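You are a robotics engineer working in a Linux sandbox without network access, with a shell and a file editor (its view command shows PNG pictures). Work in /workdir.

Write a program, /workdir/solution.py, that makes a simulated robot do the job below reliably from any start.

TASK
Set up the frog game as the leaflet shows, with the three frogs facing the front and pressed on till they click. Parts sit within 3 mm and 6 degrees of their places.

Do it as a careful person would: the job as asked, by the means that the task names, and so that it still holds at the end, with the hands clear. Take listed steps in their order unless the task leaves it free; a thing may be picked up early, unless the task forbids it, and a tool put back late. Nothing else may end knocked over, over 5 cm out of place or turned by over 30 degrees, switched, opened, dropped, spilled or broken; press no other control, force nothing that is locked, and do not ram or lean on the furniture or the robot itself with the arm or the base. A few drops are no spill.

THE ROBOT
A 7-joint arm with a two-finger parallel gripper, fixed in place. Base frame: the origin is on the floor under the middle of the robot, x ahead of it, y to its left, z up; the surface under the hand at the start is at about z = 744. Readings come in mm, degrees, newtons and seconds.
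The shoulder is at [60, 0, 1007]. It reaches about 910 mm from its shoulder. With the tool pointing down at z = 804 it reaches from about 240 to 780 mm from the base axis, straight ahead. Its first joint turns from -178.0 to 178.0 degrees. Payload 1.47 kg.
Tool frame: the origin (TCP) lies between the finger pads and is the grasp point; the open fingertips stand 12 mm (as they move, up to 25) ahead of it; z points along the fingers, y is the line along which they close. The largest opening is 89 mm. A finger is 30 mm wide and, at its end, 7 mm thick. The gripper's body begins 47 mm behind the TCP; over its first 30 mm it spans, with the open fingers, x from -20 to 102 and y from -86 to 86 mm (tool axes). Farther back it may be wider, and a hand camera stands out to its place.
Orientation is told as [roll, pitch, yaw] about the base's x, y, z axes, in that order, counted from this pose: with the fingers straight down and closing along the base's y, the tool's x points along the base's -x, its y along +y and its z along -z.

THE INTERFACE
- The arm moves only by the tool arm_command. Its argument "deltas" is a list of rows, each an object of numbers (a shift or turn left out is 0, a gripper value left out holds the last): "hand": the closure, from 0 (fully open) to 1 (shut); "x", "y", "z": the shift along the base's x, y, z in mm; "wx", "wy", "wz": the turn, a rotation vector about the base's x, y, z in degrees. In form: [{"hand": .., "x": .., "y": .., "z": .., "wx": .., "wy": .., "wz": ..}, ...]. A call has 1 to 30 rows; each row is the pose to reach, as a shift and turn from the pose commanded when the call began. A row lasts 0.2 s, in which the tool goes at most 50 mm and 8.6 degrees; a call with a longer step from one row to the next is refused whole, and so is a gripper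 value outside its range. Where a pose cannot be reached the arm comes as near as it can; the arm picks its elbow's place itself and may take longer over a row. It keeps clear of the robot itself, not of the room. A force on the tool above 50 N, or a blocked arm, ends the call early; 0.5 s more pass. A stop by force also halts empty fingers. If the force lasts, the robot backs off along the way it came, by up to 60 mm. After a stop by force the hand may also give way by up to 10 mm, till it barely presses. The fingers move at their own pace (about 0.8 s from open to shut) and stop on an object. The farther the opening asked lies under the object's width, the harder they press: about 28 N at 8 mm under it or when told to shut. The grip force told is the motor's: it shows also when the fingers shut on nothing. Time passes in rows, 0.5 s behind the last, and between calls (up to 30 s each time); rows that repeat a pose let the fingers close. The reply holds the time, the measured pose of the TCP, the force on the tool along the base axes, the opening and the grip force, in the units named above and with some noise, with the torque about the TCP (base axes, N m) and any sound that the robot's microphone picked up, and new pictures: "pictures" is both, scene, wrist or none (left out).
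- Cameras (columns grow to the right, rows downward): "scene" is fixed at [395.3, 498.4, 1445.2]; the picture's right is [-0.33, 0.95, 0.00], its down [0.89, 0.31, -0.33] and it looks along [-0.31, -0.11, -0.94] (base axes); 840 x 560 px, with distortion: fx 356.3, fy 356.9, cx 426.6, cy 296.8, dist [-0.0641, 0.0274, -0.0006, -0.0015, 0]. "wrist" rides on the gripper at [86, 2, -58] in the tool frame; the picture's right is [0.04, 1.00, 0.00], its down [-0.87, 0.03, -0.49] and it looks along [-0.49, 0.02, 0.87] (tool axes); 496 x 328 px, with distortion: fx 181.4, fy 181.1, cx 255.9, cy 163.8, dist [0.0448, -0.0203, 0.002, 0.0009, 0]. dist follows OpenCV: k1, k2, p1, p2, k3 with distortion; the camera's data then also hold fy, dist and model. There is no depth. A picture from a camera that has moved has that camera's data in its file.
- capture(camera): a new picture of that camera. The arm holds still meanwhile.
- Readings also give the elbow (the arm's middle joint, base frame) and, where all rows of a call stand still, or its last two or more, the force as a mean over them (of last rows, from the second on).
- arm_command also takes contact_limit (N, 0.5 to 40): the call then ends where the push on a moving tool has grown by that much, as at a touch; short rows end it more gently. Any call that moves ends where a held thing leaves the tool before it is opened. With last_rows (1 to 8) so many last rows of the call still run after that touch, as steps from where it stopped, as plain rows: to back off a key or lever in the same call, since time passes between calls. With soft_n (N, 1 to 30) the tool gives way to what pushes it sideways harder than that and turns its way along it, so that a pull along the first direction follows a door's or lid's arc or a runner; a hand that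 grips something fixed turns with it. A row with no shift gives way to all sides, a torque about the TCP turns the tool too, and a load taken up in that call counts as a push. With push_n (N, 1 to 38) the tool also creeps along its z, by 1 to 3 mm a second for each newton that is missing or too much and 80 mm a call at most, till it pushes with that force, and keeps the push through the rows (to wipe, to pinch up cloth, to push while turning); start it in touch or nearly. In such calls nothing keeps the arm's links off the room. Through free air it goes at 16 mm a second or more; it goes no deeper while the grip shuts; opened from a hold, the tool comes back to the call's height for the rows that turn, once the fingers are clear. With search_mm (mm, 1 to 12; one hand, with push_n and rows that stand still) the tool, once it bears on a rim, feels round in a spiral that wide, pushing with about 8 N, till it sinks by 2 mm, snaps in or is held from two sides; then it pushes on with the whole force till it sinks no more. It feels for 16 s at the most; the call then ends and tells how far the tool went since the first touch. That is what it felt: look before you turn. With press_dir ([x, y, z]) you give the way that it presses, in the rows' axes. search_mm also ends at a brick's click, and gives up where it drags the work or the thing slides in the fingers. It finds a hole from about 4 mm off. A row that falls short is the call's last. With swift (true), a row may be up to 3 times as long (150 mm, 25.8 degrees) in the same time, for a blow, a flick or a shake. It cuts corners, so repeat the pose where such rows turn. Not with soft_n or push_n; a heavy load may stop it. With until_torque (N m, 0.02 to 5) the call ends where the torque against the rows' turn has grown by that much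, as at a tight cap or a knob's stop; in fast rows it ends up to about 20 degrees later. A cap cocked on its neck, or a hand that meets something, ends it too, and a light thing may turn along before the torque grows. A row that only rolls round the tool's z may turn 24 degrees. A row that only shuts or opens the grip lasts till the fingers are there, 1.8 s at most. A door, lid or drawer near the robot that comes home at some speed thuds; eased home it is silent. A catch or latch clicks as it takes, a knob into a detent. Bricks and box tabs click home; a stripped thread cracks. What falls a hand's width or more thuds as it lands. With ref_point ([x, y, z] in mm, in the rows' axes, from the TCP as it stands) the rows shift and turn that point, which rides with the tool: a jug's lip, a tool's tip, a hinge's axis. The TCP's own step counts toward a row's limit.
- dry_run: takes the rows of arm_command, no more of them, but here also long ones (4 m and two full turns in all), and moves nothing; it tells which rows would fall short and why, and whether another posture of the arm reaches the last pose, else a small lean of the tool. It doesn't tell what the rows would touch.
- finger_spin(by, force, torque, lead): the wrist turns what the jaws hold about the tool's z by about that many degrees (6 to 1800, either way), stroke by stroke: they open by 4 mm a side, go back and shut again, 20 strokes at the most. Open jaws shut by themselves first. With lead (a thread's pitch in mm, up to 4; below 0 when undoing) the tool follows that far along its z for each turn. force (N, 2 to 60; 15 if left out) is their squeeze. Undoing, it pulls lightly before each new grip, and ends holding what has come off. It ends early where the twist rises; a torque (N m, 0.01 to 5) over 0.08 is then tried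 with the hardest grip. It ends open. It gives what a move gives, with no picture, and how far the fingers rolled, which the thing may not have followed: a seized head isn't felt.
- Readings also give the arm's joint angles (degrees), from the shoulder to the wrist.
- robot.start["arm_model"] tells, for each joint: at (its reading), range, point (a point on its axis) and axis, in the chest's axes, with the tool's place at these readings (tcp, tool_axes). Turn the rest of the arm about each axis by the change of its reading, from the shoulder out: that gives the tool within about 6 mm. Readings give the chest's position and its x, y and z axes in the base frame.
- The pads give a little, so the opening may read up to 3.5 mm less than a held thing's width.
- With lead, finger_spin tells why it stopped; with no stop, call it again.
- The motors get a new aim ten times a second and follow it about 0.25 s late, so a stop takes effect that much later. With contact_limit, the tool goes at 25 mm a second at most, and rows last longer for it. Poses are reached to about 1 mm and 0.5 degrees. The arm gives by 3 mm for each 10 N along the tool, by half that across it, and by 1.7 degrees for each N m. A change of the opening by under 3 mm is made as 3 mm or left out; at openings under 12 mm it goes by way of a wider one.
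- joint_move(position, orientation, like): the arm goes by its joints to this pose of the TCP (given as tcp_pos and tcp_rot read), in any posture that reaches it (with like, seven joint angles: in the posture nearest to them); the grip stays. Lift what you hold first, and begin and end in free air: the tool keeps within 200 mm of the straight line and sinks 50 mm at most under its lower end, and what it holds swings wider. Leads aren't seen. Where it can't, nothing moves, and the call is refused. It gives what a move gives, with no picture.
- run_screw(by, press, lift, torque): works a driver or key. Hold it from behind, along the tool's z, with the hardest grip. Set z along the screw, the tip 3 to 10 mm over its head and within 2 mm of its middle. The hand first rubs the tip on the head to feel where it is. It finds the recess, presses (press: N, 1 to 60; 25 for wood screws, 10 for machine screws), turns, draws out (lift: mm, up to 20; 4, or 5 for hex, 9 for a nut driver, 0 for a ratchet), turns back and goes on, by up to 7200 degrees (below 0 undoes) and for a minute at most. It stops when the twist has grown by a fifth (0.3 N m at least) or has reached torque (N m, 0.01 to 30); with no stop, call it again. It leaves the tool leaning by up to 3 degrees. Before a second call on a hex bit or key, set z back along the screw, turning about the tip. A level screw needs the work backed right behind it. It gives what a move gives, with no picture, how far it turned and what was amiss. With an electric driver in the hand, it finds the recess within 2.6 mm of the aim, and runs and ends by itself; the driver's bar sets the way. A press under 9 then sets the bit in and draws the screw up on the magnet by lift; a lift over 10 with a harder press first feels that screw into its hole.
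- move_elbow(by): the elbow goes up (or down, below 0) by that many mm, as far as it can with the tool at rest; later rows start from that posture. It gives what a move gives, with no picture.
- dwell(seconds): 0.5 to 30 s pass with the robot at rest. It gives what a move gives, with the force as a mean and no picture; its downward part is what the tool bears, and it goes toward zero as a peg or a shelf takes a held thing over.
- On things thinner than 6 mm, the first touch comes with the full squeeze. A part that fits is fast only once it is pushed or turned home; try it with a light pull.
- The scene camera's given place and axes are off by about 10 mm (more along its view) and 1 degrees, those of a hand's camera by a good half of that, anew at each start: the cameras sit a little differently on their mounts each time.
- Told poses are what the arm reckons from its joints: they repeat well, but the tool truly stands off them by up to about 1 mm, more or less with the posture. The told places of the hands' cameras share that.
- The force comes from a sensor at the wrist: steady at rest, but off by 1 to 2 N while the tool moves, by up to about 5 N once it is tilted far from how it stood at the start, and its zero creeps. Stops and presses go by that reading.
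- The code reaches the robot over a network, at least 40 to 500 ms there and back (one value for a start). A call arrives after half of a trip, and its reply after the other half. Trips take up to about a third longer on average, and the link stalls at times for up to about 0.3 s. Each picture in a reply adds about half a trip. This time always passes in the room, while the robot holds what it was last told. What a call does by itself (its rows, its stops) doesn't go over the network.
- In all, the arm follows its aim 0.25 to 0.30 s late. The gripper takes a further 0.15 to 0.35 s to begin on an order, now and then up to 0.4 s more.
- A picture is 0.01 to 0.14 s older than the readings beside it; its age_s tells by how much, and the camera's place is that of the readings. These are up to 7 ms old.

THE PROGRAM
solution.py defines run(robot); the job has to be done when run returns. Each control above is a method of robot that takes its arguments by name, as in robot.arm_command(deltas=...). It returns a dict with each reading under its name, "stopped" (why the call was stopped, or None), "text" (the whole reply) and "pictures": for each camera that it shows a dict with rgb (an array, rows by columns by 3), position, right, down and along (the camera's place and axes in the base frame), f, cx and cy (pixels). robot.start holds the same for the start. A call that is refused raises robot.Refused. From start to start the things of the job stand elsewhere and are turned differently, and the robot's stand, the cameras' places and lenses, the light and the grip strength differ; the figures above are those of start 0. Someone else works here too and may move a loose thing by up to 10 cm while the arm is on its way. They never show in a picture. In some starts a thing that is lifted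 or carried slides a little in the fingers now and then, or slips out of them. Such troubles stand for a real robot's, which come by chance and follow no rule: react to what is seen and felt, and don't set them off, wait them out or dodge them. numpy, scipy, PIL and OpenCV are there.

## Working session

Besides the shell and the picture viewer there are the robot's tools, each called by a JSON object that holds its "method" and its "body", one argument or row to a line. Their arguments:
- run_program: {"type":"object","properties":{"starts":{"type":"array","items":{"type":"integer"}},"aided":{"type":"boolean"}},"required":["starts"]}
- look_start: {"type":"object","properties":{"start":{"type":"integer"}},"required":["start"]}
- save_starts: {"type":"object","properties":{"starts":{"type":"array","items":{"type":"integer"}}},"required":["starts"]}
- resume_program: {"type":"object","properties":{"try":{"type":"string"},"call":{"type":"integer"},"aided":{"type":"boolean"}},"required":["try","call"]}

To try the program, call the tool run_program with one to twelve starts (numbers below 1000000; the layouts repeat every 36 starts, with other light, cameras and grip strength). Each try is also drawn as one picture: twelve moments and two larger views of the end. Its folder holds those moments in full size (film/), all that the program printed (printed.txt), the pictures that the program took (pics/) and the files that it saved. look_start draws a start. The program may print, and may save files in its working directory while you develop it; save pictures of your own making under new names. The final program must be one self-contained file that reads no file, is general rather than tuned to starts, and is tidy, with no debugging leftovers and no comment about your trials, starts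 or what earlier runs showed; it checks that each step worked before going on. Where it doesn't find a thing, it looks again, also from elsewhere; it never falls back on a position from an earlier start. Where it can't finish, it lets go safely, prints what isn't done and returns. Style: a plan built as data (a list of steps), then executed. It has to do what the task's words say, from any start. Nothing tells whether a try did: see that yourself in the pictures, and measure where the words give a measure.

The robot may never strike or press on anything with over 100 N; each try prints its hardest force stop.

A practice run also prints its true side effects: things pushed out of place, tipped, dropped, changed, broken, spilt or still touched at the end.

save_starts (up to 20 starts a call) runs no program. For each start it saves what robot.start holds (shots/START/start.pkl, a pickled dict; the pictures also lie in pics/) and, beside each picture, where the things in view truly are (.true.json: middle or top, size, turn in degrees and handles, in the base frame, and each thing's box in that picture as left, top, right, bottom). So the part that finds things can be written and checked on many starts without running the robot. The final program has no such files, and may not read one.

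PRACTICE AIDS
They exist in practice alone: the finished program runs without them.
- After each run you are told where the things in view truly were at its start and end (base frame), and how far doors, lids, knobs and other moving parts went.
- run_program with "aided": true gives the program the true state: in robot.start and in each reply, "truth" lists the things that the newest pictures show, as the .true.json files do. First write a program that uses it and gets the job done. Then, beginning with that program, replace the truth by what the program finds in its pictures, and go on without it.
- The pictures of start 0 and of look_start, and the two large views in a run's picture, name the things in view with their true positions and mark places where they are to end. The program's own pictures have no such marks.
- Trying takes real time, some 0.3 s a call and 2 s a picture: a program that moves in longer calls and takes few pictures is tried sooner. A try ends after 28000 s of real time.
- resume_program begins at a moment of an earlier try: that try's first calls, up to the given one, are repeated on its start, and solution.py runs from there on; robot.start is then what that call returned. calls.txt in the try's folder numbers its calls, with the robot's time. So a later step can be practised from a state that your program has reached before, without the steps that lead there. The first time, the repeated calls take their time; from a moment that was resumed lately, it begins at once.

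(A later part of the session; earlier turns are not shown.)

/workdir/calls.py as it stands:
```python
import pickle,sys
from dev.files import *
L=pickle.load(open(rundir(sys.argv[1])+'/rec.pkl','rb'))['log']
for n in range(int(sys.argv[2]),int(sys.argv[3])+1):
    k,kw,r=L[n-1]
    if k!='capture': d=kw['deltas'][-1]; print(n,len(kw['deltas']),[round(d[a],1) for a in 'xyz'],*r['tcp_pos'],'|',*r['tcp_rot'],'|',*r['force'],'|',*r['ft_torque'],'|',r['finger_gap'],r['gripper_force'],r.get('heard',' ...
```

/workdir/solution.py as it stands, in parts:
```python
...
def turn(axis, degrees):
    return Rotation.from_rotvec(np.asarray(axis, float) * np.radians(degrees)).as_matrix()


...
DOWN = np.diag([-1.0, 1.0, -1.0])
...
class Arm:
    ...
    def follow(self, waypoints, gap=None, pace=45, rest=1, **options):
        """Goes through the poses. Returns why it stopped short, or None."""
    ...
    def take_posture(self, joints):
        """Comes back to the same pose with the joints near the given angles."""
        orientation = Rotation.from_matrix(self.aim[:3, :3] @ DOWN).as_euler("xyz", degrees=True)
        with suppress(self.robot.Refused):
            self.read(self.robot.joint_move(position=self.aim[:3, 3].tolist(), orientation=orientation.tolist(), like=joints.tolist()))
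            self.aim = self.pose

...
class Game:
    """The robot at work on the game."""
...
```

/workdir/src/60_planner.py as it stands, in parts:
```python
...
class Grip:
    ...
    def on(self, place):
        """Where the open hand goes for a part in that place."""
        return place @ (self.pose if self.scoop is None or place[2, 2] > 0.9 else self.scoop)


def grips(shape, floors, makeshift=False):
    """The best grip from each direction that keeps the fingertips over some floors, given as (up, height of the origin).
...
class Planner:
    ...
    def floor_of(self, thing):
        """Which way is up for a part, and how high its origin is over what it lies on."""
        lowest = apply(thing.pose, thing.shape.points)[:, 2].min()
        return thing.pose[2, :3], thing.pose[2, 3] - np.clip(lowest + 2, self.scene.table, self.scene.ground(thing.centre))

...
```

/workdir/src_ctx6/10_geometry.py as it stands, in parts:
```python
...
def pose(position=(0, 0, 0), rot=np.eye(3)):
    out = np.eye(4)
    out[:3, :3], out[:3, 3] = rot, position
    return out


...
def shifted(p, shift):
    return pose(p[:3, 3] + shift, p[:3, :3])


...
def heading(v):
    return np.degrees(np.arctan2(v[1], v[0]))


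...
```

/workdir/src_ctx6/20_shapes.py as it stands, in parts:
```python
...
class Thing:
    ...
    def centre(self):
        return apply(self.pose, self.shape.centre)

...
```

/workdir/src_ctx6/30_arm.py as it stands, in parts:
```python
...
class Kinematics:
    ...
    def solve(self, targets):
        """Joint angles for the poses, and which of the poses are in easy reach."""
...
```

{"method": "run_program", "body": {
  "starts": [144,151,155,167,172,175,173,176,177,179,149,152],
  "aided": true
}}

```text
start 144: the program ran to its end; ended at 1190 s after 505 calls; force stops 0; side effects: none; picture: runs/024_start144/film.png
truly, at the start (base frame, mm): yellow back board middle [42.0, 652.0, 813.0], turned -144.0 degrees; blue side board middle [10.0, 698.0, 793.0], turned 36.0 degrees; blue side board middle [-24.0, 744.0, 793.0], turned 36.0 degrees; red paddle wheel middle [449.0, 122.0, 757.0], turned -60.0 degrees; white arch middle [383.0, 251.0, 780.0], turned 139.0 degrees; white arch middle [414.0, 286.0, 780.0], turned 139.0 degrees; gold throwing ring middle [276.0, 291.0, 748.0], turned -178.0 degrees; gold throwing ring middle [311.0, 192.0, 748.0], turned -132.0 degrees; silver throwing ring middle [489.0, 163.0, 748.0], turned -66.0 degrees; silver throwing ring middle [630.0, 490.0, 748.0], turned -150.0 degrees; large gold frog middle [433.0, 384.0, 766.0], turned -85.0 degrees; small green frog middle [506.0, 306.0, 767.0], turned -90.0 degrees; small green frog middle [574.0, 206.0, 761.0], turned -142.0 degrees; arch holder middle [399.0, 269.0, 753.0], turned -41.0 degrees
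truly, at the end (base frame, mm): yellow back board middle [302.0, 572.0, 862.0], turned -47.0 degrees; blue side board middle [139.0, 616.0, 842.0], turned 43.0 degrees; blue side board middle [-42.0, 722.0, 793.0], turned 49.0 degrees; red paddle wheel middle [200.0, 478.0, 838.0], turned 133.0 degrees; white arch middle [161.0, 541.0, 829.0], turned -47.0 degrees; white arch middle [262.0, 434.0, 829.0], turned -47.0 degrees; gold throwing ring middle [87.0, 522.0, 827.0], turned -31.0 degrees; gold throwing ring middle [87.0, 522.0, 817.0], turned -91.0 degrees; silver throwing ring middle [238.0, 361.0, 827.0], turned -88.0 degrees; large gold frog middle [262.0, 535.0, 843.0], turned -46.0 degrees; small green frog middle [210.0, 596.0, 836.0], turned -47.0 degrees; small green frog middle [320.0, 479.0, 836.0], turned -47.0 degrees; slotted board holder middle [-1.0, 683.0, 753.0], turned -41.0 degrees; frog game base middle [229.0, 504.0, 796.0], turned -47.0 degrees
gold frog in the middle: the gold frog has moved
side board on the right: there is no clear way
side board on the right: there is no clear way
side board on the right: the fingers can't get at the side board
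side board on the right: the fingers can't get at the side board
side board on the right: the fingers can't get at the side board

start 151: the program ran to its end; ended at 1393 s after 514 calls; force stops 0; side effects: none; picture: runs/024_start151/film.png
truly, at the start (base frame, mm): yellow back board middle [118.0, 710.0, 804.0], turned -140.0 degrees; blue side board middle [82.0, 755.0, 784.0], turned 40.0 degrees; blue side board middle [45.0, 799.0, 784.0], turned 40.0 degrees; red paddle wheel middle [314.0, 267.0, 748.0], turned -143.0 degrees; white arch middle [401.0, 190.0, 771.0], turned 119.0 degrees; white arch middle [443.0, 213.0, 771.0], turned 119.0 degrees; gold throwing ring middle [132.0, 453.0, 739.0], turned 44.0 degrees; gold throwing ring middle [494.0, 61.0, 739.0], turned 154.0 degrees; silver throwing ring middle [649.0, 467.0, 739.0], turned 26.0 degrees; silver throwing ring middle [385.0, 322.0, 739.0], turned 110.0 degrees; large gold frog middle [504.0, 394.0, 756.0], turned -111.0 degrees; small green frog middle [598.0, 287.0, 751.0], turned 130.0 degrees; small green frog middle [694.0, 162.0, 751.0], turned 1.0 degrees; frog game base middle [285.0, 520.0, 787.0], turned -66.0 degrees
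truly, at the end (base frame, mm): yellow back board middle [377.0, 560.0, 854.0], turned -66.0 degrees; blue side board middle [236.0, 655.0, 834.0], turned 24.0 degrees; blue side board middle [355.0, 391.0, 834.0], turned 24.0 degrees; red paddle wheel middle [248.0, 503.0, 829.0], turned -66.0 degrees; white arch middle [232.0, 576.0, 821.0], turned -66.0 degrees; white arch middle [293.0, 441.0, 821.0], turned 114.0 degrees; gold throwing ring middle [155.0, 581.0, 819.0], turned -66.0 degrees; gold throwing ring middle [155.0, 581.0, 809.0], turned -132.0 degrees; silver throwing ring middle [245.0, 378.0, 819.0], turned -176.0 degrees; silver throwing ring middle [245.0, 379.0, 809.0], turned -133.0 degrees; large gold frog middle [327.0, 537.0, 835.0], turned -66.0 degrees; small green frog middle [298.0, 613.0, 828.0], turned -66.0 degrees; small green frog middle [364.0, 465.0, 828.0], turned -67.0 degrees; frog game base middle [285.0, 518.0, 787.0], turned -66.0 degrees
The game is set up.

start 155: the program ran to its end; ended at 1053 s after 468 calls; force stops 0; side effects: none; picture: runs/024_start155/film.png
truly, at the start (base frame, mm): yellow back board middle [157.0, 727.0, 802.0], turned -136.0 degrees; blue side board middle [120.0, 768.0, 783.0], turned 44.0 degrees; blue side board middle [81.0, 807.0, 783.0], turned 44.0 degrees; red paddle wheel middle [515.0, 114.0, 748.0], turned 6.0 degrees; white arch middle [488.0, 247.0, 770.0], turned 136.0 degrees; white arch middle [520.0, 280.0, 770.0], turned 136.0 degrees; gold throwing ring middle [358.0, 275.0, 739.0], turned -86.0 degrees; gold throwing ring middle [578.0, 489.0, 739.0], turned -163.0 degrees; silver throwing ring middle [220.0, 333.0, 739.0], turned -129.0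 degrees; silver throwing ring middle [391.0, 622.0, 739.0], turned -60.0 degrees; large gold frog middle [638.0, 394.0, 764.0], turned -74.0 degrees; small green frog middle [536.0, 436.0, 758.0], turned -28.0 degrees; small green frog middle [619.0, 251.0, 751.0], turned -120.0 degrees; arch holder middle [504.0, 263.0, 744.0], turned -44.0 degrees
truly, at the end (base frame, mm): yellow back board middle [370.0, 561.0, 849.0], turned -46.0 degrees; blue side board middle [406.0, 402.0, 830.0], turned 44.0 degrees; blue side board middle [212.0, 601.0, 830.0], turned 44.0 degrees; red paddle wheel middle [273.0, 466.0, 826.0], turned 134.0 degrees; white arch middle [234.0, 528.0, 817.0], turned -45.0 degrees; white arch middle [334.0, 425.0, 817.0], turned -46.0 degrees; gold throwing ring middle [162.0, 506.0, 816.0], turned 38.0 degrees; gold throwing ring middle [163.0, 508.0, 806.0], turned -88.0 degrees; silver throwing ring middle [311.0, 355.0, 816.0], turned 107.0 degrees; silver throwing ring middle [311.0, 355.0, 806.0], turned -51.0 degrees; large gold frog middle [332.0, 524.0, 831.0], turned -45.0 degrees; small green frog middle [281.0, 583.0, 824.0], turned -46.0 degrees; small green frog middle [390.0, 471.0, 824.0], turned -45.0 degrees; frog game base middle [301.0, 493.0, 785.0], turned -46.0 degrees; arch holder middle [504.0, 263.0, 744.0], turned -44.0 degrees
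green frog on the right: the green frog has moved
The game is set up.

start 167: the program ran to its end; ended at 1339 s after 563 calls; force stops 0; side effects: none; picture: runs/024_start167/film.png
truly, at the start (base frame, mm): yellow back board middle [107.0, 700.0, 815.0], turned -137.0 degrees; blue side board middle [70.0, 742.0, 796.0], turned 43.0 degrees; blue side board middle [31.0, 783.0, 796.0], turned 43.0 degrees; red paddle wheel middle [536.0, 180.0, 760.0], turned 107.0 degrees; white arch middle [381.0, 252.0, 783.0], turned 122.0 degrees; white arch middle [420.0, 277.0, 783.0], turned 122.0 degrees; gold throwing ring middle [605.0, 360.0, 752.0], turned 56.0 degrees; gold throwing ring middle [233.0, 360.0, 752.0], turned -30.0 degrees; silver throwing ring middle [353.0, 182.0, 752.0], turned -108.0 degrees; silver throwing ring middle [380.0, 144.0, 752.0], turned -27.0 degrees; large gold frog middle [465.0, 347.0, 777.0], turned -48.0 degrees; small green frog middle [503.0, 296.0, 763.0], turned 128.0 degrees; small green frog middle [649.0, 296.0, 763.0], turned 159.0 degrees; arch holder middle [401.0, 264.0, 756.0], turned -58.0 degrees
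truly, at the end (base frame, mm): yellow back board middle [326.0, 627.0, 863.0], turned -35.0 degrees; blue side board middle [159.0, 636.0, 844.0], turned 55.0 degrees; blue side board middle [391.0, 474.0, 844.0], turned 55.0 degrees; red paddle wheel middle [246.0, 514.0, 840.0], turned 145.0 degrees; white arch middle [196.0, 568.0, 831.0], turned 145.0 degrees; white arch middle [314.0, 485.0, 831.0], turned 145.0 degrees; gold throwing ring middle [129.0, 533.0, 819.0], turned 103.0 degrees; gold throwing ring middle [128.0, 533.0, 829.0], turned -139.0 degrees; silver throwing ring middle [306.0, 410.0, 829.0], turned -87.0 degrees; silver throwing ring middle [306.0, 409.0, 819.0], turned -78.0 degrees; large gold frog middle [295.0, 582.0, 845.0], turned -35.0 degrees; small green frog middle [362.0, 540.0, 838.0], turned -36.0 degrees; small green frog middle [232.0, 632.0, 838.0], turned -35.0 degrees; frog game base middle [269.0, 546.0, 798.0], turned -35.0 degrees; arch holder middle [402.0, 265.0, 756.0], turned -58.0 degrees
green frog on the right: it slipped out of the fingers
gold frog in the middle: it slipped out of the fingers
The game is set up.

start 172: the program ran to its end; ended at 1374 s after 568 calls; force stops 0; side effects: none; picture: runs/024_start172/film.png
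truly, at the start (base frame, mm): yellow back board middle [442.0, 552.0, 800.0], turned 157.0 degrees; blue side board middle [466.0, 603.0, 781.0], turned -23.0 degrees; blue side board middle [488.0, 656.0, 781.0], turned -23.0 degrees; red paddle wheel middle [511.0, 75.0, 745.0], turned 99.0 degrees; white arch middle [439.0, -80.0, 767.0], turned 109.0 degrees; white arch middle [484.0, -64.0, 767.0], turned 109.0 degrees; gold throwing ring middle [721.0, -66.0, 736.0], turned 88.0 degrees; gold throwing ring middle [373.0, 67.0, 736.0], turned 179.0 degrees; silver throwing ring middle [308.0, 292.0, 736.0], turned 58.0 degrees; silver throwing ring middle [584.0, -182.0, 736.0], turned 72.0 degrees; large gold frog middle [576.0, 94.0, 754.0], turned 76.0 degrees; small green frog middle [661.0, -6.0, 755.0], turned -127.0 degrees; small green frog middle [585.0, -32.0, 755.0], turned -36.0 degrees; arch holder middle [461.0, -72.0, 741.0], turned -71.0 degrees; frog game base middle [463.0, 296.0, 783.0], turned -85.0 degrees
truly, at the end (base frame, mm): yellow back board middle [563.0, 304.0, 850.0], turned -85.0 degrees; blue side board middle [462.0, 440.0, 830.0], turned 5.0 degrees; blue side board middle [487.0, 153.0, 830.0], turned 5.0 degrees; red paddle wheel middle [423.0, 292.0, 825.0], turned -85.0 degrees; white arch middle [432.0, 367.0, 817.0], turned -85.0 degrees; white arch middle [444.0, 220.0, 817.0], turned -85.0 degrees; gold throwing ring middle [362.0, 399.0, 805.0], turned 137.0 degrees; gold throwing ring middle [361.0, 398.0, 815.0], turned -56.0 degrees; silver throwing ring middle [380.0, 178.0, 815.0], turned -87.0 degrees; silver throwing ring middle [380.0, 178.0, 805.0], turned 128.0 degrees; large gold frog middle [508.0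, 300.0, 831.0], turned -85.0 degrees; small green frog middle [519.0, 220.0, 824.0], turned -85.0 degrees; small green frog middle [506.0, 381.0, 824.0], turned -85.0 degrees; frog game base middle [463.0, 296.0, 783.0], turned -85.0 degrees; arch holder middle [461.0, -72.0, 741.0], turned -71.0 degrees
gold frog in the middle: it slipped out of the fingers
gold frog in the middle: it slipped out of the fingers
The game is set up.

start 175: the program ran to its end; ended at 1123 s after 480 calls; force stops 0; side effects: none; picture: runs/024_start175/film.png
truly, at the start (base frame, mm): yellow back board middle [2.0, 683.0, 804.0], turned -132.0 degrees; blue side board middle [-40.0, 723.0, 785.0], turned 48.0 degrees; blue side board middle [-83.0, 761.0, 785.0], turned 48.0 degrees; red paddle wheel middle [132.0, 380.0, 749.0], turned 66.0 degrees; white arch middle [441.0, 230.0, 771.0], turned 106.0 degrees; white arch middle [487.0, 243.0, 771.0], turned 106.0 degrees; gold throwing ring middle [526.0, 145.0, 739.0], turned 119.0 degrees; gold throwing ring middle [626.0, 237.0, 739.0], turned -132.0 degrees; silver throwing ring middle [215.0, 312.0, 739.0], turned 132.0 degrees; silver throwing ring middle [409.0, 451.0, 739.0], turned -46.0 degrees; large gold frog middle [525.0, 493.0, 756.0], turned 113.0 degrees; small green frog middle [369.0, 374.0, 759.0], turned -25.0 degrees; small green frog middle [598.0, 366.0, 759.0], turned 1.0 degrees; frog game base middle [204.0, 527.0, 787.0], turned -31.0 degrees; arch holder middle [464.0, 236.0, 744.0], turned -74.0 degrees
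truly, at the end (base frame, mm): yellow back board middle [256.0, 614.0, 854.0], turned -31.0 degrees; blue side board middle [86.0, 611.0, 834.0], turned 59.0 degrees; blue side board middle [-89.0, 728.0, 785.0], turned 67.0 degrees; red paddle wheel middle [183.0, 492.0, 830.0], turned -31.0 degrees; white arch middle [127.0, 544.0, 821.0], turned 149.0 degrees; white arch middle [255.0, 468.0, 821.0], turned 150.0 degrees; gold throwing ring middle [61.0, 505.0, 819.0], turned 137.0 degrees; gold throwing ring middle [61.0, 505.0, 809.0], turned -58.0 degrees; silver throwing ring middle [252.0, 390.0, 819.0], turned -6.0 degrees; silver throwing ring middle [251.0, 391.0, 809.0], turned 49.0 degrees; large gold frog middle [227.0, 566.0, 835.0], turned -32.0 degrees; small green frog middle [299.0, 528.0, 828.0], turned -31.0 degrees; small green frog middle [160.0, 612.0, 828.0], turned -32.0 degrees; slotted board holder middle [-36.0, 704.0, 744.0], turned -22.0 degrees; frog game base middle [204.0, 527.0, 787.0], turned -31.0 degrees; leaflet middle [381.0, 784.0, 872.0], turned -37.0 degrees
side board on the right: the fingers can't get at the side board
side board on the right: the fingers can't get at the side board
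side board on the right: the fingers can't get at the side board
side board on the right: the fingers can't get at the side board
side board on the right: the fingers can't get at the side board
side board on the right: the fingers can't get at the side board

start 173: the program ran to its end; ended at 1053 s after 465 calls; force stops 0; side effects: none; picture: runs/024_start173/film.png
truly, at the start (base frame, mm): yellow back board middle [214.0, 542.0, 811.0], turned -147.0 degrees; blue side board middle [185.0, 589.0, 793.0], turned 33.0 degrees; blue side board middle [155.0, 635.0, 793.0], turned 33.0 degrees; red paddle wheel middle [641.0, -37.0, 758.0], turned 38.0 degrees; white arch middle [576.0, 72.0, 780.0], turned 121.0 degrees; white arch middle [615.0, 95.0, 780.0], turned 121.0 degrees; gold throwing ring middle [543.0, 210.0, 750.0], turned 59.0 degrees; gold throwing ring middle [472.0, 172.0, 750.0], turned 151.0 degrees; silver throwing ring middle [508.0, 69.0, 750.0], turned 78.0 degrees; silver throwing ring middle [405.0, 71.0, 750.0], turned -38.0 degrees; large gold frog middle [634.0, 264.0, 774.0], turned -68.0 degrees; small green frog middle [633.0, 171.0, 761.0], turned 33.0 degrees; small green frog middle [683.0, 119.0, 768.0], turned -19.0 degrees; arch holder middle [595.0, 83.0, 754.0], turned -59.0 degrees
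truly, at the end (base frame, mm): yellow back board middle [431.0, 405.0, 859.0], turned -58.0 degrees; blue side board middle [432.0, 243.0, 840.0], turned 32.0 degrees; blue side board middle [285.0, 477.0, 840.0], turned 32.0 degrees; red paddle wheel middle [317.0, 334.0, 836.0], turned 122.0 degrees; white arch middle [292.0, 401.0, 827.0], turned -58.0 degrees; white arch middle [367.0, 282.0, 827.0], turned -58.0 degrees; gold throwing ring middle [217.0, 396.0, 816.0], turned 168.0 degrees; gold throwing ring middle [217.0, 396.0, 825.0], turned -94.0 degrees; silver throwing ring middle [331.0, 217.0, 816.0], turned 81.0 degrees; silver throwing ring middle [331.0, 217.0, 825.0], turned -19.0 degrees; large gold frog middle [386.0, 377.0, 841.0], turned -58.0 degrees; small green frog middle [431.0, 314.0, 834.0], turned -58.0 degrees; small green frog middle [349.0, 445.0, 834.0], turned -58.0 degrees; frog game base middle [349.0, 354.0, 795.0], turned -58.0 degrees
upper gold ring on the left post: it slipped out of the fingers
The game is set up.

start 176: the program ran to its end; ended at 1230 s after 509 calls; force stops 0; side effects: none; picture: runs/024_start176/film.png
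truly, at the start (base frame, mm): yellow back board middle [199.0, 533.0, 816.0], turned -164.0 degrees; blue side board middle [185.0, 587.0, 796.0], turned 16.0 degrees; blue side board middle [170.0, 641.0, 796.0], turned 16.0 degrees; red paddle wheel middle [532.0, 206.0, 761.0], turned -131.0 degrees; white arch middle [528.0, 43.0, 783.0], turned 108.0 degrees; white arch middle [572.0, 57.0, 783.0], turned 108.0 degrees; gold throwing ring middle [716.0, 220.0, 753.0], turned 177.0 degrees; gold throwing ring middle [259.0, 219.0, 753.0], turned 127.0 degrees; silver throwing ring middle [478.0, 105.0, 753.0], turned -163.0 degrees; silver throwing ring middle [448.0, 4.0, 753.0], turned -121.0 degrees; large gold frog middle [600.0, 191.0, 768.0], turned -168.0 degrees; small green frog middle [645.0, 70.0, 764.0], turned -123.0 degrees; small green frog middle [747.0, 73.0, 764.0], turned 142.0 degrees; frog game base middle [390.0, 337.0, 799.0], turned -43.0 degrees; leaflet middle [637.0, 482.0, 878.0], turned -39.0 degrees
truly, at the end (base frame, mm): yellow back board middle [456.0, 408.0, 864.0], turned 137.0 degrees; blue side board middle [500.0, 249.0, 844.0], turned 47.0 degrees; blue side board middle [295.0, 441.0, 844.0], turned 47.0 degrees; red paddle wheel middle [363.0, 308.0, 840.0], turned -43.0 degrees; white arch middle [321.0, 368.0, 831.0], turned -43.0 degrees; white arch middle [426.0, 270.0, 831.0], turned 137.0 degrees; gold throwing ring middle [249.0, 344.0, 820.0], turned -135.0 degrees; gold throwing ring middle [249.0, 344.0, 829.0], turned 13.0 degrees; silver throwing ring middle [407.0, 198.0, 829.0], turned -82.0 degrees; silver throwing ring middle [407.0, 197.0, 820.0], turned -93.0 degrees; large gold frog middle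 [420.0, 369.0, 845.0], turned -43.0 degrees; small green frog middle [365.0, 426.0, 838.0], turned -44.0 degrees; small green frog middle [480.0, 318.0, 838.0], turned -44.0 degrees; frog game base middle [390.0, 337.0, 799.0], turned -43.0 degrees; slotted board holder middle [183.0, 586.0, 757.0], turned -74.0 degrees; leaflet middle [637.0, 482.0, 878.0], turned -39.0 degrees
The game is set up.

start 177: the program ran to its end; ended at 1079 s after 468 calls; force stops 0; side effects: none; picture: runs/024_start177/film.png
truly, at the start (base frame, mm): yellow back board middle [44.0, 570.0, 806.0], turned -149.0 degrees; blue side board middle [17.0, 618.0, 787.0], turned 31.0 degrees; blue side board middle [-11.0, 666.0, 787.0], turned 31.0 degrees; red paddle wheel middle [480.0, 358.0, 752.0], turned 36.0 degrees; white arch middle [441.0, 188.0, 774.0], turned 121.0 degrees; white arch middle [480.0, 211.0, 774.0], turned 121.0 degrees; gold throwing ring middle [419.0, 132.0, 744.0], turned -69.0 degrees; gold throwing ring middle [230.0, 263.0, 744.0], turned -175.0 degrees; silver throwing ring middle [358.0, 165.0, 744.0], turned 24.0 degrees; silver throwing ring middle [674.0, 83.0, 744.0], turned 159.0 degrees; large gold frog middle [583.0, 388.0, 769.0], turned -36.0 degrees; small green frog middle [545.0, 273.0, 762.0], turned -37.0 degrees; small green frog middle [633.0, 231.0, 755.0], turned -133.0 degrees; frog game base middle [291.0, 434.0, 789.0], turned -12.0 degrees; slotted board holder middle [16.0, 617.0, 748.0], turned -59.0 degrees
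truly, at the end (base frame, mm): yellow back board middle [312.0, 529.0, 854.0], turned 168.0 degrees; blue side board middle [157.0, 474.0, 835.0], turned 78.0 degrees; blue side board middle [429.0, 415.0, 835.0], turned 78.0 degrees; red paddle wheel middle [283.0, 396.0, 830.0], turned -12.0 degrees; white arch middle [216.0, 425.0, 822.0], turned 168.0 degrees; white arch middle [356.0, 395.0, 822.0], turned 167.0 degrees; gold throwing ring middle [168.0, 369.0, 820.0], turned -34.0 degrees; silver throwing ring middle [377.0, 323.0, 820.0], turned 48.0 degrees; silver throwing ring middle [377.0, 323.0, 810.0], turned -154.0 degrees; large gold frog middle [300.0, 476.0, 836.0], turned -13.0 degrees; small green frog middle [225.0, 497.0, 829.0], turned -13.0 degrees; small green frog middle [378.0, 464.0, 829.0], turned -12.0 degrees; frog game base middle [291.0, 433.0, 789.0], turned -12.0 degrees; arch holder middle [460.0, 199.0, 748.0], turned -59.0 degrees
back board: it slipped out of the fingers
The game is set up.

start 179: the program ran to its end; ended at 1350 s after 506 calls; force stops 0; side effects: none; picture: runs/024_start179/film.png
truly, at the start (base frame, mm): yellow back board middle [163.0, 629.0, 806.0], turned -143.0 degrees; blue side board middle [130.0, 676.0, 786.0], turned 37.0 degrees; blue side board middle [96.0, 722.0, 786.0], turned 37.0 degrees; red paddle wheel middle [719.0, 114.0, 751.0], turned 152.0 degrees; white arch middle [488.0, 84.0, 773.0], turned -30.0 degrees; white arch middle [512.0, 124.0, 773.0], turned 149.0 degrees; gold throwing ring middle [348.0, 170.0, 742.0], turned -143.0 degrees; gold throwing ring middle [582.0, 74.0, 742.0], turned 98.0 degrees; silver throwing ring middle [439.0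, 208.0, 742.0], turned 82.0 degrees; silver throwing ring middle [747.0, 164.0, 742.0], turned -141.0 degrees; large gold frog middle [498.0, 294.0, 758.0], turned -38.0 degrees; small green frog middle [588.0, 195.0, 761.0], turned -75.0 degrees; small green frog middle [678.0, 281.0, 761.0], turned 8.0 degrees; frog game base middle [304.0, 398.0, 789.0], turned -45.0 degrees; slotted board holder middle [129.0, 675.0, 747.0], turned -53.0 degrees; leaflet middle [483.0, 564.0, 860.0], turned -41.0 degrees
truly, at the end (base frame, mm): yellow back board middle [375.0, 468.0, 855.0], turned -45.0 degrees; blue side board middle [210.0, 507.0, 835.0], turned 45.0 degrees; blue side board middle [413.0, 304.0, 835.0], turned 45.0 degrees; red paddle wheel middle [275.0, 370.0, 831.0], turned -45.0 degrees; white arch middle [235.0, 432.0, 822.0], turned 135.0 degrees; white arch middle [338.0, 328.0, 822.0], turned -45.0 degrees; gold throwing ring middle [161.0, 411.0, 820.0], turned -8.0 degrees; gold throwing ring middle [161.0, 411.0, 810.0], turned -150.0 degrees; silver throwing ring middle [316.0, 256.0, 820.0], turned 156.0 degrees; silver throwing ring middle [317.0, 255.0, 810.0], turned -114.0 degrees; large gold frog middle [336.0, 429.0, 836.0], turned -46.0 degrees; small green frog middle [282.0, 489.0, 829.0], turned -46.0 degrees; small green frog middle [396.0, 376.0, 829.0], turned -45.0 degrees; frog game base middle [304.0, 397.0, 789.0], turned -45.0 degrees; leaflet middle [483.0, 564.0, 860.0], turned -41.0 degrees
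paddle wheel in its cradle: the hand was held up (stopped in row 2: the force on the tool changed by as much as was asked)
The game is set up.

start 149: the program ran to its end; ended at 1049 s after 453 calls; force stops 0; side effects: none; picture: runs/024_start149/film.png
truly, at the start (base frame, mm): yellow back board middle [219.0, 572.0, 798.0], turned -166.0 degrees; blue side board middle [208.0, 626.0, 779.0], turned 13.0 degrees; blue side board middle [195.0, 680.0, 779.0], turned 14.0 degrees; red paddle wheel middle [564.0, 479.0, 744.0], turned 122.0 degrees; white arch middle [494.0, 109.0, 766.0], turned 105.0 degrees; white arch middle [539.0, 121.0, 766.0], turned 105.0 degrees; gold throwing ring middle [550.0, 28.0, 736.0], turned 90.0 degrees; gold throwing ring middle [374.0, 236.0, 736.0], turned -144.0 degrees; silver throwing ring middle [895.0, 155.0, 736.0], turned -96.0 degrees; silver throwing ring middle [396.0, 194.0, 736.0], turned 22.0 degrees; large gold frog middle [631.0, 226.0, 753.0], turned -113.0 degrees; small green frog middle [674.0, 171.0, 754.0], turned -60.0 degrees; small green frog middle [747.0, 87.0, 747.0], turned -157.0 degrees; arch holder middle [516.0, 115.0, 740.0], turned -75.0 degrees; frog game base middle [439.0, 406.0, 782.0], turned -51.0 degrees
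truly, at the end (base frame, mm): yellow back board middle [514.0, 467.0, 846.0], turned -51.0 degrees; blue side board middle [536.0, 305.0, 827.0], turned 39.0 degrees; blue side board middle [359.0, 521.0, 827.0], turned 39.0 degrees; red paddle wheel middle [408.0, 382.0, 823.0], turned 129.0 degrees; white arch middle [465.0, 335.0, 814.0], turned -51.0 degrees; white arch middle [375.0, 446.0, 814.0], turned -51.0 degrees; gold throwing ring middle [302.0, 433.0, 803.0], turned -141.0 degrees; gold throwing ring middle [301.0, 433.0, 812.0], turned 35.0 degrees; silver throwing ring middle [437.0, 267.0, 812.0], turned -115.0 degrees; silver throwing ring middle [436.0, 266.0, 803.0], turned 148.0 degrees; large gold frog middle [473.0, 433.0, 828.0], turned -51.0 degrees; small green frog middle [427.0, 497.0, 821.0], turned -51.0 degrees; small green frog middle [526.0, 375.0, 821.0], turned -51.0 degrees; frog game base middle [439.0, 406.0, 782.0], turned -51.0 degrees; arch holder middle [516.0, 115.0, 740.0], turned -75.0 degrees
The game is set up.

start 152: the program ran to its end; ended at 1444 s after 588 calls; force stops 0; side effects: none; picture: runs/024_start152/film.png
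truly, at the start (base frame, mm): yellow back board middle [215.0, 582.0, 805.0], turned -141.0 degrees; blue side board middle [180.0, 628.0, 785.0], turned 39.0 degrees; blue side board middle [144.0, 673.0, 785.0], turned 39.0 degrees; red paddle wheel middle [320.0, 320.0, 749.0], turned 119.0 degrees; white arch middle [591.0, 90.0, 771.0], turned 145.0 degrees; white arch middle [618.0, 129.0, 771.0], turned 145.0 degrees; gold throwing ring middle [509.0, 188.0, 740.0], turned -27.0 degrees; gold throwing ring middle [661.0, 224.0, 740.0], turned -136.0 degrees; silver throwing ring middle [819.0, 283.0, 740.0], turned -9.0 degrees; silver throwing ring middle [632.0, 478.0, 740.0], turned 60.0 degrees; large gold frog middle [621.0, 306.0, 766.0], turned -12.0 degrees; small green frog middle [766.0, 335.0, 752.0], turned 40.0 degrees; small green frog middle [741.0, 212.0, 752.0], turned -22.0 degrees; frog game base middle [428.0, 447.0, 787.0], turned -45.0 degrees; arch holder middle [604.0, 110.0, 745.0], turned -35.0 degrees
truly, at the end (base frame, mm): yellow back board middle [499.0, 519.0, 854.0], turned -45.0 degrees; blue side board middle [539.0, 354.0, 834.0], turned 45.0 degrees; blue side board middle [333.0, 557.0, 834.0], turned 45.0 degrees; red paddle wheel middle [399.0, 419.0, 830.0], turned -45.0 degrees; white arch middle [358.0, 482.0, 821.0], turned -45.0 degrees; white arch middle [463.0, 377.0, 821.0], turned 135.0 degrees; gold throwing ring middle [283.0, 460.0, 819.0], turned 50.0 degrees; gold throwing ring middle [284.0, 458.0, 809.0], turned -93.0 degrees; silver throwing ring middle [440.0, 303.0, 819.0], turned 80.0 degrees; silver throwing ring middle [441.0, 303.0, 809.0], turned 128.0 degrees; large gold frog middle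 [460.0, 480.0, 835.0], turned -45.0 degrees; small green frog middle [405.0, 540.0, 828.0], turned -45.0 degrees; small green frog middle [521.0, 425.0, 828.0], turned -45.0 degrees; frog game base middle [428.0, 447.0, 787.0], turned -45.0 degrees; slotted board holder middle [179.0, 627.0, 745.0], turned -51.0 degrees
green frog on the left: it slipped out of the fingers
gold frog in the middle: the gold frog has shifted in the fingers
lower silver ring on the right post: it slipped out of the fingers
The game is set up.
```

```bash
cd /workdir; python3 lg.py 024/144 024/175 | cut -c1-125 | awk '!s[substr($0,7)]++' | head -50
```

```text
##### 024_start144
[32] == green frog on the left
[44] fit/check_hold 1 [ 0.2 0.1 -0.3 -0.3 -0. -0. ] 0.28 <err [-0.2 0.1] top5.8 y0.5 t0/0>
[44] HOLD True [ 0.7 -0. -5.6 -0.1 0. 0. ] <err [ 0.3 -0.5] top0.2 y0.5 t0/0>
[69] == green frog on the right
[73] pick cost 13.7 lean 61>31 axis y final False width 38.4 gap 52.4
[124] == gold frog in the middle
[129] pick cost 16.3 lean 2>1 axis z final False width 61.7 gap 75.7
[132] refit/pick gold frog [-0. -0.9 0.6 -0.2 0. -0. ] 0.09 <err [-58.9 32.3] top-2.8 y0.0 t92/98>
[132] TROUBLE the gold frog has moved
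[139] refit/follow_up gold frog [ 0. -0.6 0.4 0.1 -0. -0. ] 0.01 <err [-60.3 33.5] top-2.8 y0.0 t92/99>
[139] hunt gold frog [493. 362. 767.] yaw-74 up[ 1. 0. -0.2] 0.56 <err [0.4 3.5] top0.3 y0.0 t100/99>
[143] hunt gold frog [493. 362. 767.] yaw-75 up[ 1. 0. -0.2] 0.47 <err [0.4 3.1] top-0.2 y0.0 t99/99>
[143] pick cost 16.7 lean 10>1 axis z final False width 61.7 gap 75.7
[159] pick cost 11.6 lean 61>31 axis y final False width 52.3 gap 66.3
[206] == paddle wheel in its cradle
[230] LEVEL [10]
[239] LEVEL [7]
[297] == lower gold ring on the left post
[314] 5 row 16: touch F [-0.3, -0.4, -0.8]
[362] == upper silver ring on the right post
[366] pick cost 10.7 lean 60>60 axis y final False width 30.4 gap 37.4
[398] == back board
[407] CARRY board holder [-17.2 -6.5 0.5 0.3 -0.1 13. ]
[436] == side board on the left
[458] SEARCH [0.2, -0.3, -1.6] F [1.0, -13.3, 11.5]
[458] let go: off [ 0.8 0.5 -1.3 0.5 0.4 -2.9] F [ 1. -13.3 11.5]
[459] OOR F [0.2, -1.2, -0.2]
[465] == side board on the right
[470] pick cost 6.4 lean 15>15 axis y final True width 7.8 gap 21.8
[470] NOWAY
[470] TROUBLE there is no clear way
[484] TROUBLE the fingers can't get at the side board
[505] ABORT
[505] END real 1500s cpu 149s 
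##### 024_start175
[74] pick cost 8.8 lean 6>6 axis y final False width 38.8 gap 52.8
[125] hunt gold frog [530. 484. 758.] yaw124 up[ 1. 0.1 -0.2] 0.65 <err [-0.2 -3.4] top1.5 y0.0 t102/99>
[125] pick cost 16.9 lean 13>1 axis z final False width 62.4 gap 76.4
[142] hunt gold frog [623. 328. 758.] yaw122 up[ 1. 0. -0.] 0.64 <err [ 0.2 -0.6] top-0.1 y0.0 t92/92>
[142] pick cost 11.7 lean 62>31 axis y final False width 52.9 gap 66.9
[218] LEVEL [9]
[375] CARRY board holder [-11.2 -15. 0.7 0. -0.1 20. ]
[427] SEARCH [0.2, -1.1, -1.0] F [1.8, 4.3, 8.5]
[427] let go: off [ 0.8 -0. -0.5 1.1 -0.7 -0.9] F [1.8 4.3 8.5]
[480] END real 1375s cpu 149s 
```

```bash
cd /workdir; cat > dev/t_tmp.py <<'E'
from dev.lib import *
for r in ('024/144','024/175'):
    R=Rec(r); e=R.of('transfer')[-1]; sc,V=R.at(e); t=sc.things[e['i']]; P=R.P
    print(r,t.centre.round(),heading(t.pose[:,0]))
    for g in [g for g in grips(t.shape,[P.floor_of(t),(Z,0)]) if g.gap>20 and g.width<10 and abs(g.pose[0,2])<.6 and g.pose[1,1]>0]:
        tool=g.on(t.pose); q,ok=P.kinematics.solve([tool,shifted(tool,45*Z),shifted(tool,110*Z)]); print('  ',g.pose[0,3].round(),g.pose[0,2].round(1),ok*1,q[0].round())
E
python3 -m dev.t_tmp; python3 calls.py 024/144 452 464; grep -n "body" runs/0*/dev.txt | head -8 | cut -c1-170
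```

```text
024/144 [-34. 731. 791.] 48.69937560293484
   3.0 0.5 [0 0 0] [ 103.   52.    0.   73.  -37.   42. -100.]
   5.0 0.3 [0 0 0] [ 101.   57.    0.   59.  -15.   55. -120.]
   7.0 -0.0 [0 0 0] [  98.   87.    0.    2.    0.   91. -131.]
   9.0 -0.3 [0 0 0] [  94.   66.    0.   40.   10.   84. -137.]
   5.0 -0.5 [0 0 0] [  91.   67.    0.   40.   17.   95. -140.]
   -19.0 0.5 [0 0 0] [104.  50.   0.  78. -39.  41. -97.]
   -17.0 0.3 [0 0 0] [ 102.   54.    0.   66.  -15.   51. -118.]
   -15.0 -0.0 [1 0 0] [  99.   68.    0.   37.    0.   74. -130.]
   -13.0 -0.3 [0 0 0] [  95.   67.    0.   40.   10.   83. -136.]
   -11.0 -0.5 [0 0 0] [  92.   68.    0.   40.   18.   94. -139.]
   -45.0 0.5 [0 0 0] [106.  47.   0.  82. -40.  41. -93.]
   -38.0 0.3 [0 0 0] [ 104.   52.    0.   71.  -16.   49. -115.]
   -36.0 -0.0 [0 0 0] [ 100.   61.    0.   51.   -0.   68. -128.]
   -34.0 -0.3 [0 0 0] [  96.   67.    0.   40.   11.   83. -135.]
   -34.0 -0.5 [0 0 0] [  93.   68.    0.   40.   19.   93. -139.]
   32.0 0.5 [0 0 0] [ 101.   55.    0.   66.  -35.   45. -105.]
   34.0 0.3 [1 1 0] [  99.   64.    0.   46.  -13.   61. -124.]
   36.0 -0.0 [0 0 0] [  96.   65.    0.   40.    0.   74. -133.]
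   38.0 -0.3 [0 0 0] [  93.   66.    0.   40.    9.   85. -138.]
   40.0 -0.5 [0 0 0] [  90.   67.    0.   40.   16.   95. -141.]
024/175 [-84. 739. 783.] 67.3903656468343
   3.0 0.5 [0 0 0] [ 104.   52.    0.   76.  -35.   32. -117.]
   5.0 0.3 [0 0 0] [ 103.   60.    0.   57.  -11.   51. -138.]
   7.0 -0.0 [0 0 0] [ 101.   67.    0.   40.    0.   73. -146.]
   9.0 -0.3 [0 0 0] [  99.   67.    0.   40.    7.   86. -150.]
   6.0 -0.5 [0 0 0] [  97.   67.    0.   40.   12.   98. -152.]
   -19.0 0.5 [0 0 0] [ 105.   49.    0.   82.  -38.   30. -112.]
   -17.0 0.3 [0 0 0] [ 104.   55.    0.   66.  -12.   47. -135.]
   -15.0 -0.0 [0 0 0] [ 102.   67.    0.   41.    0.   72. -145.]
   -13.0 -0.3 [0 0 0] [  99.   67.    0.   40.    7.   85. -149.]
   -11.0 -0.5 [0 0 0] [  97.   68.    0.   40.   12.   97. -152.]
   -45.0 0.5 [0 0 0] [ 106.   46.    0.   88.  -41.   28. -107.]
   -39.0 0.3 [0 0 0] [ 105.   52.    0.   74.  -13.   43. -133.]
   -37.0 -0.0 [0 0 0] [ 103.   65.    0.   45.    0.   69. -144.]
   -35.0 -0.3 [0 0 0] [ 100.   68.    0.   40.    8.   85. -149.]
   -32.0 -0.5 [0 0 0] [  98.   69.    0.   40.   13.   97. -151.]
   33.0 0.5 [0 0 0] [ 103.   57.    0.   67.  -30.   35. -123.]
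   35.0 0.3 [0 0 0] [ 102.   70.    0.   36.  -10.   61. -141.]
   37.0 -0.0 [0 0 0] [ 100.   66.    0.   40.    0.   73. -147.]
   39.0 -0.3 [0 0 0] [  98.   66.    0.   40.    7.   86. -151.]
   40.0 -0.5 [0 0 0] [  95.   67.    0.   40.   11.   97. -153.]
452 12 [0.0, 0.0, -30.0] 139.1 625.4 874.4 | 0.3 0.1 43.6 | 0.2 -0.9 0.1 | 0.17 0.05 0.0 | 8.1 28.3 
453 2 [-0.7, -0.5, 5.0] 137.9 623.9 879.2 | -0.2 -0.2 42.9 | -0.1 -1.1 -0.7 | 0.16 0.01 0.0 | 8.1 28.2 
454 2 [4.8, -5.1, 0.3] 142.7 618.9 879.8 | -0.1 -0.2 42.9 | 0.2 -1.0 -0.9 | 0.15 0.05 0.0 | 8.1 27.5 
455 2 [0.5, 0.9, -0.1] 143.9 620.1 879.6 | -0.1 0.5 43.4 | 0.2 -1.3 -0.8 | 0.19 0.04 0.01 | 8.1 27.8 
456 2 [-0.7, -0.3, 0.1] 142.8 620.1 879.7 | -0.1 -0.2 43.4 | 0.0 -1.2 -0.6 | 0.17 0.02 0.02 | 8.1 27.6 
457 11 [0.0, 0.0, -23.0] 143.8 620.9 872.3 | -0.2 -0.4 43.4 | 1.6 -0.3 -0.8 | 0.24 -0.07 0.02 | 8.1 28.0 
458 3 [0.0, 0.0, 0.0] 144.2 620.3 859.3 | 0.5 0.4 40.4 | 1.0 -13.3 11.5 | -0.07 -0.36 0.86 | 9.2 28.0 
459 1 [0.0, 0.0, 0.0] 144.0 620.2 859.2 | 0.1 0.4 41.9 | 0.2 -1.2 -0.2 | 0.17 0.04 -0.01 | 12.0 0.1 
460 1 [0.0, 0.0, 0.0] 144.1 620.3 859.2 | 0.1 0.3 41.9 | 0.1 -1.2 -0.2 | 0.17 0.03 -0.01 | 22.0 0.0 
461 5 [0.3, 0.2, 45.0] 145.3 623.0 898.8 | 0.2 0.3 41.9 | 0.3 -1.3 -0.5 | 0.19 0.05 -0.01 | 22.0 0.1 
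463 20 [-23.7, 23.1, 62.5] 121.9 646.3 960.7 | 0.3 -15.2 -38.0 | 1.1 -1.0 -0.4 | 0.13 0.18 0.03 | 22.0 0.1 
464 2 [-1.3, -2.8, 6.0] 120.8 643.1 966.6 | -0.1 -14.7 -37.9 | 0.9 -1.1 -0.3 | 0.15 0.15 0.03 | 22.0 0.1 
runs/015_start138/dev.txt:964:[1445]     {'contact_limit': 10} stop: stopped in row 2: the arm was blocked (arm near the robot's body); the commanded pose is n | heard No
runs/015_start138/dev.txt:1071:[1609]     {'contact_limit': 10} stop: stopped in row 2: the arm was blocked (arm near the robot's body); the commanded pose is n | heard N
runs/018_start129/dev.txt:48:[95]      row 4: the arm was blocked (arm near the robot's body)    F [-0.9, -1.5, -3.2]
runs/018_start129/dev.txt:49:[95] TROUBLE the hand was held up (stopped in row 4: the arm was blocked (arm near the robot's body))
runs/020_start133/dev.txt:303:[822]      row 12: the arm was blocked (arm near the robot's body)    F [-2.1, -0.8, 0.2]
runs/020_start133/dev.txt:304:[822] TROUBLE the hand was held up (stopped in row 12: the arm was blocked (arm near the robot's body))
```

```bash
cd /workdir && cat > dev/t_tmp.py <<'E'
import glob,pickle,numpy as np
A=[]
for f in sorted(glob.glob('runs/0[12]*/rec.pkl')):
    R=pickle.load(open(f,'rb'))
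    for i,(k,_,r) in enumerate(R['log']):
        if isinstance(r,dict) and 'joint angles' in r and 'tcp_pos' in r:
            if 'body' in str(r.get('stopped')) or 'body' in r['text']: print('BLOCK',f[5:17],i+1,np.round(r['joint angles']),r['elbow'],np.round(r['tcp_pos']),np.round(r['tcp_rot']))
            A.append((r['elbow'][0],f[5:17],i+1,np.round(r['joint angles']),r['elbow']))
seen=set()
for a in sorted(A,key=lambda a:a[0]):
    if a[1] not in seen and len(seen)<12: seen.add(a[1]); print(*a[1:])
print()
seen=set()
for a in sorted([a for a in A if a[3][1]>45],key=lambda a:-a[3][0]):
    if a[1] not in seen and len(seen)<5: seen.add(a[1]); print(*a[1:])
E
python3 -m dev.t_tmp; ls runs/024_start175/film | tail -4
```

```text
BLOCK 015_start138 1445 [108.  66.  22.  43. -81.  84. 106.] [-47.8, 267.1, 1081.1] [-82. 740. 912.] [   0.   60. -149.]
BLOCK 015_start138 1609 [109.  71.  28.  42. -87.  86. 109.] [-57.1, 269.1, 1058.1] [-108.  732.  869.] [  -0.   60. -148.]
BLOCK 018_start129 95 [108.  34.   4.  97. -67.  63.  87.] [-6.3, 197.0, 1220.0] [  5. 624. 877.] [  39.   41. -101.]
BLOCK 019_start123 63 [ 122.   55. -112.  148.   48.   66.  -53.] [-21.0, 221.1, 1190.1] [392.  63. 887.] [   8.   -1. -151.]
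BLOCK 020_start133 822 [105.  48.   3.  68.   9.  64. -98.] [-9.0, 244.1, 1161.9] [-171.  628.  833.] [ 0. 10. 21.]
BLOCK 020_start136 862 [ 175.   41. -122.  156.    4.   22.   57.] [-106.0, 59.9, 1247.0] [374. 268. 949.] [ -4.  40. 172.]
BLOCK 020_start136 863 [ 166.   39. -116.  148.    1.   26.   62.] [-89.0, 86.0, 1249.8] [398. 283. 964.] [ -4.  41. 168.]
BLOCK 020_start136 864 [ 170.   40. -119.  148.   -0.   29.   62.] [-96.0, 74.0, 1249.1] [389. 284. 974.] [ -4.  41. 168.]
015_start138 1190 [ 10. -50.  40. 141.  32.  78. -31.] [-141.1, -2.0, 1225.9]
020_start136 862 [ 175.   41. -122.  156.    4.   22.   57.] [-106.0, 59.9, 1247.0]
018_start120 359 [-24. -46. -10. 170.  -3.  54. -62.] [-104.9, 63.1, 1247.1]
024_start172 460 [ 24. -43.  10. 177.  14.  22.  -9.] [-94.0, -57.1, 1255.1]
024_start177 299 [ 15. -37.  48. 159.  34.  49.  24.] [-92.7, 1.0, 1262.1]
024_start179 412 [ 39. -47.  10. 177.  14.  25.  -9.] [-83.9, -106.0, 1245.0]
020_start131 591 [ 17. -34.  51. 136.  31.  66. -40.] [-82.9, -2.0, 1268.0]
019_start117 6 [  2. -34.  51. 143.  48.  37. -35.] [-79.9, 36.9, 1267.1]
020_start133 581 [ 36. -45.  -9. 164.  47.  45. -89.] [-73.9, -109.1, 1250.0]
019_start123 94 [ 165.   37. -130.  155.   33.   51.    7.] [-73.0, 77.1, 1262.1]
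018_start109 305 [ 45. -48.  -6. 176.  23.  35. -61.] [-65.0, -133.0, 1242.1]
019_start124 205 [ 36. -44. -21. 166.  39.  32. -81.] [-63.8, -111.9, 1253.0]

019_start123 61 [ 125.   48. -133.  165.   40.   54.    4.] [-21.0, 181.8, 1228.1]
018_start120 181 [116.  66. -67. 124. -35.   4. 109.] [-16.3, 269.1, 1108.0]
018_start119 360 [113.  58. -55.  59.  38.  68.  24.] [-3.9, 259.0, 1137.9]
019_start112 97 [113.  65. -48.  72. -22.  12.  77.] [-11.8, 273.0, 1100.0]
024_start151 483 [110.  60. -29.  55.  19.  57.  28.] [-9.0, 268.9, 1113.9]
08_653s.png
09_804s.png
10_1052s.png
11_1123s.png
```

View /workdir/runs/024_start175/film.png

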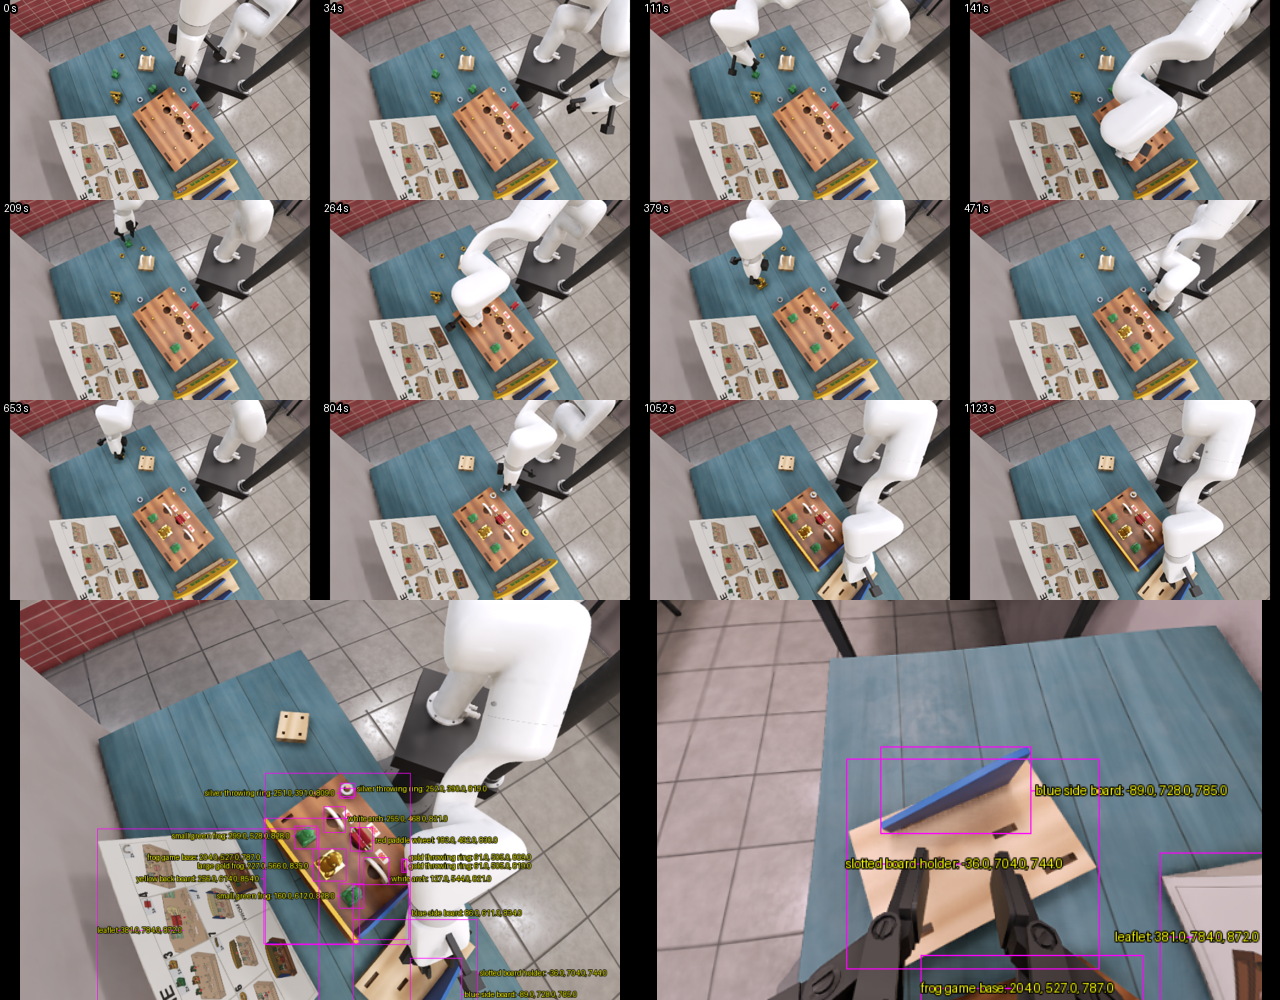

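```bash
cd /workdir && cat src/*.py > solution.py && cat >> solution.py <<'E'
def run(robot):
    g=Game(robot); arm=g.arm; K=g.planner.kinematics; S=K.shoulder*(1,1,0)
    at=lambda a,r,z:pose(S+turn(Z,a)@(r,0,z),turn(Z,a-90)@DOWN)
    for r,z in ((450,950),(550,950),(640,950),(690,920),(705,810),(660,810),(600,810),(500,810)):
        arm.follow([at(88,r,z)]); arm.take_posture(K.solve([arm.aim])[0][0]); arm.follow([at(88,r,z)])
        s=arm.follow([at(a,r,z) for a in np.arange(90,125,1.3)])
        p=arm.pose[:3,3]-S; print(r,z,'az %.0f'%heading(p),arm.joints.round()[:4],(s or '')[-30:])
        arm.follow([at(a,r,z) for a in np.arange(heading(p),88,-3)])
E
```

```text
(no output)
```

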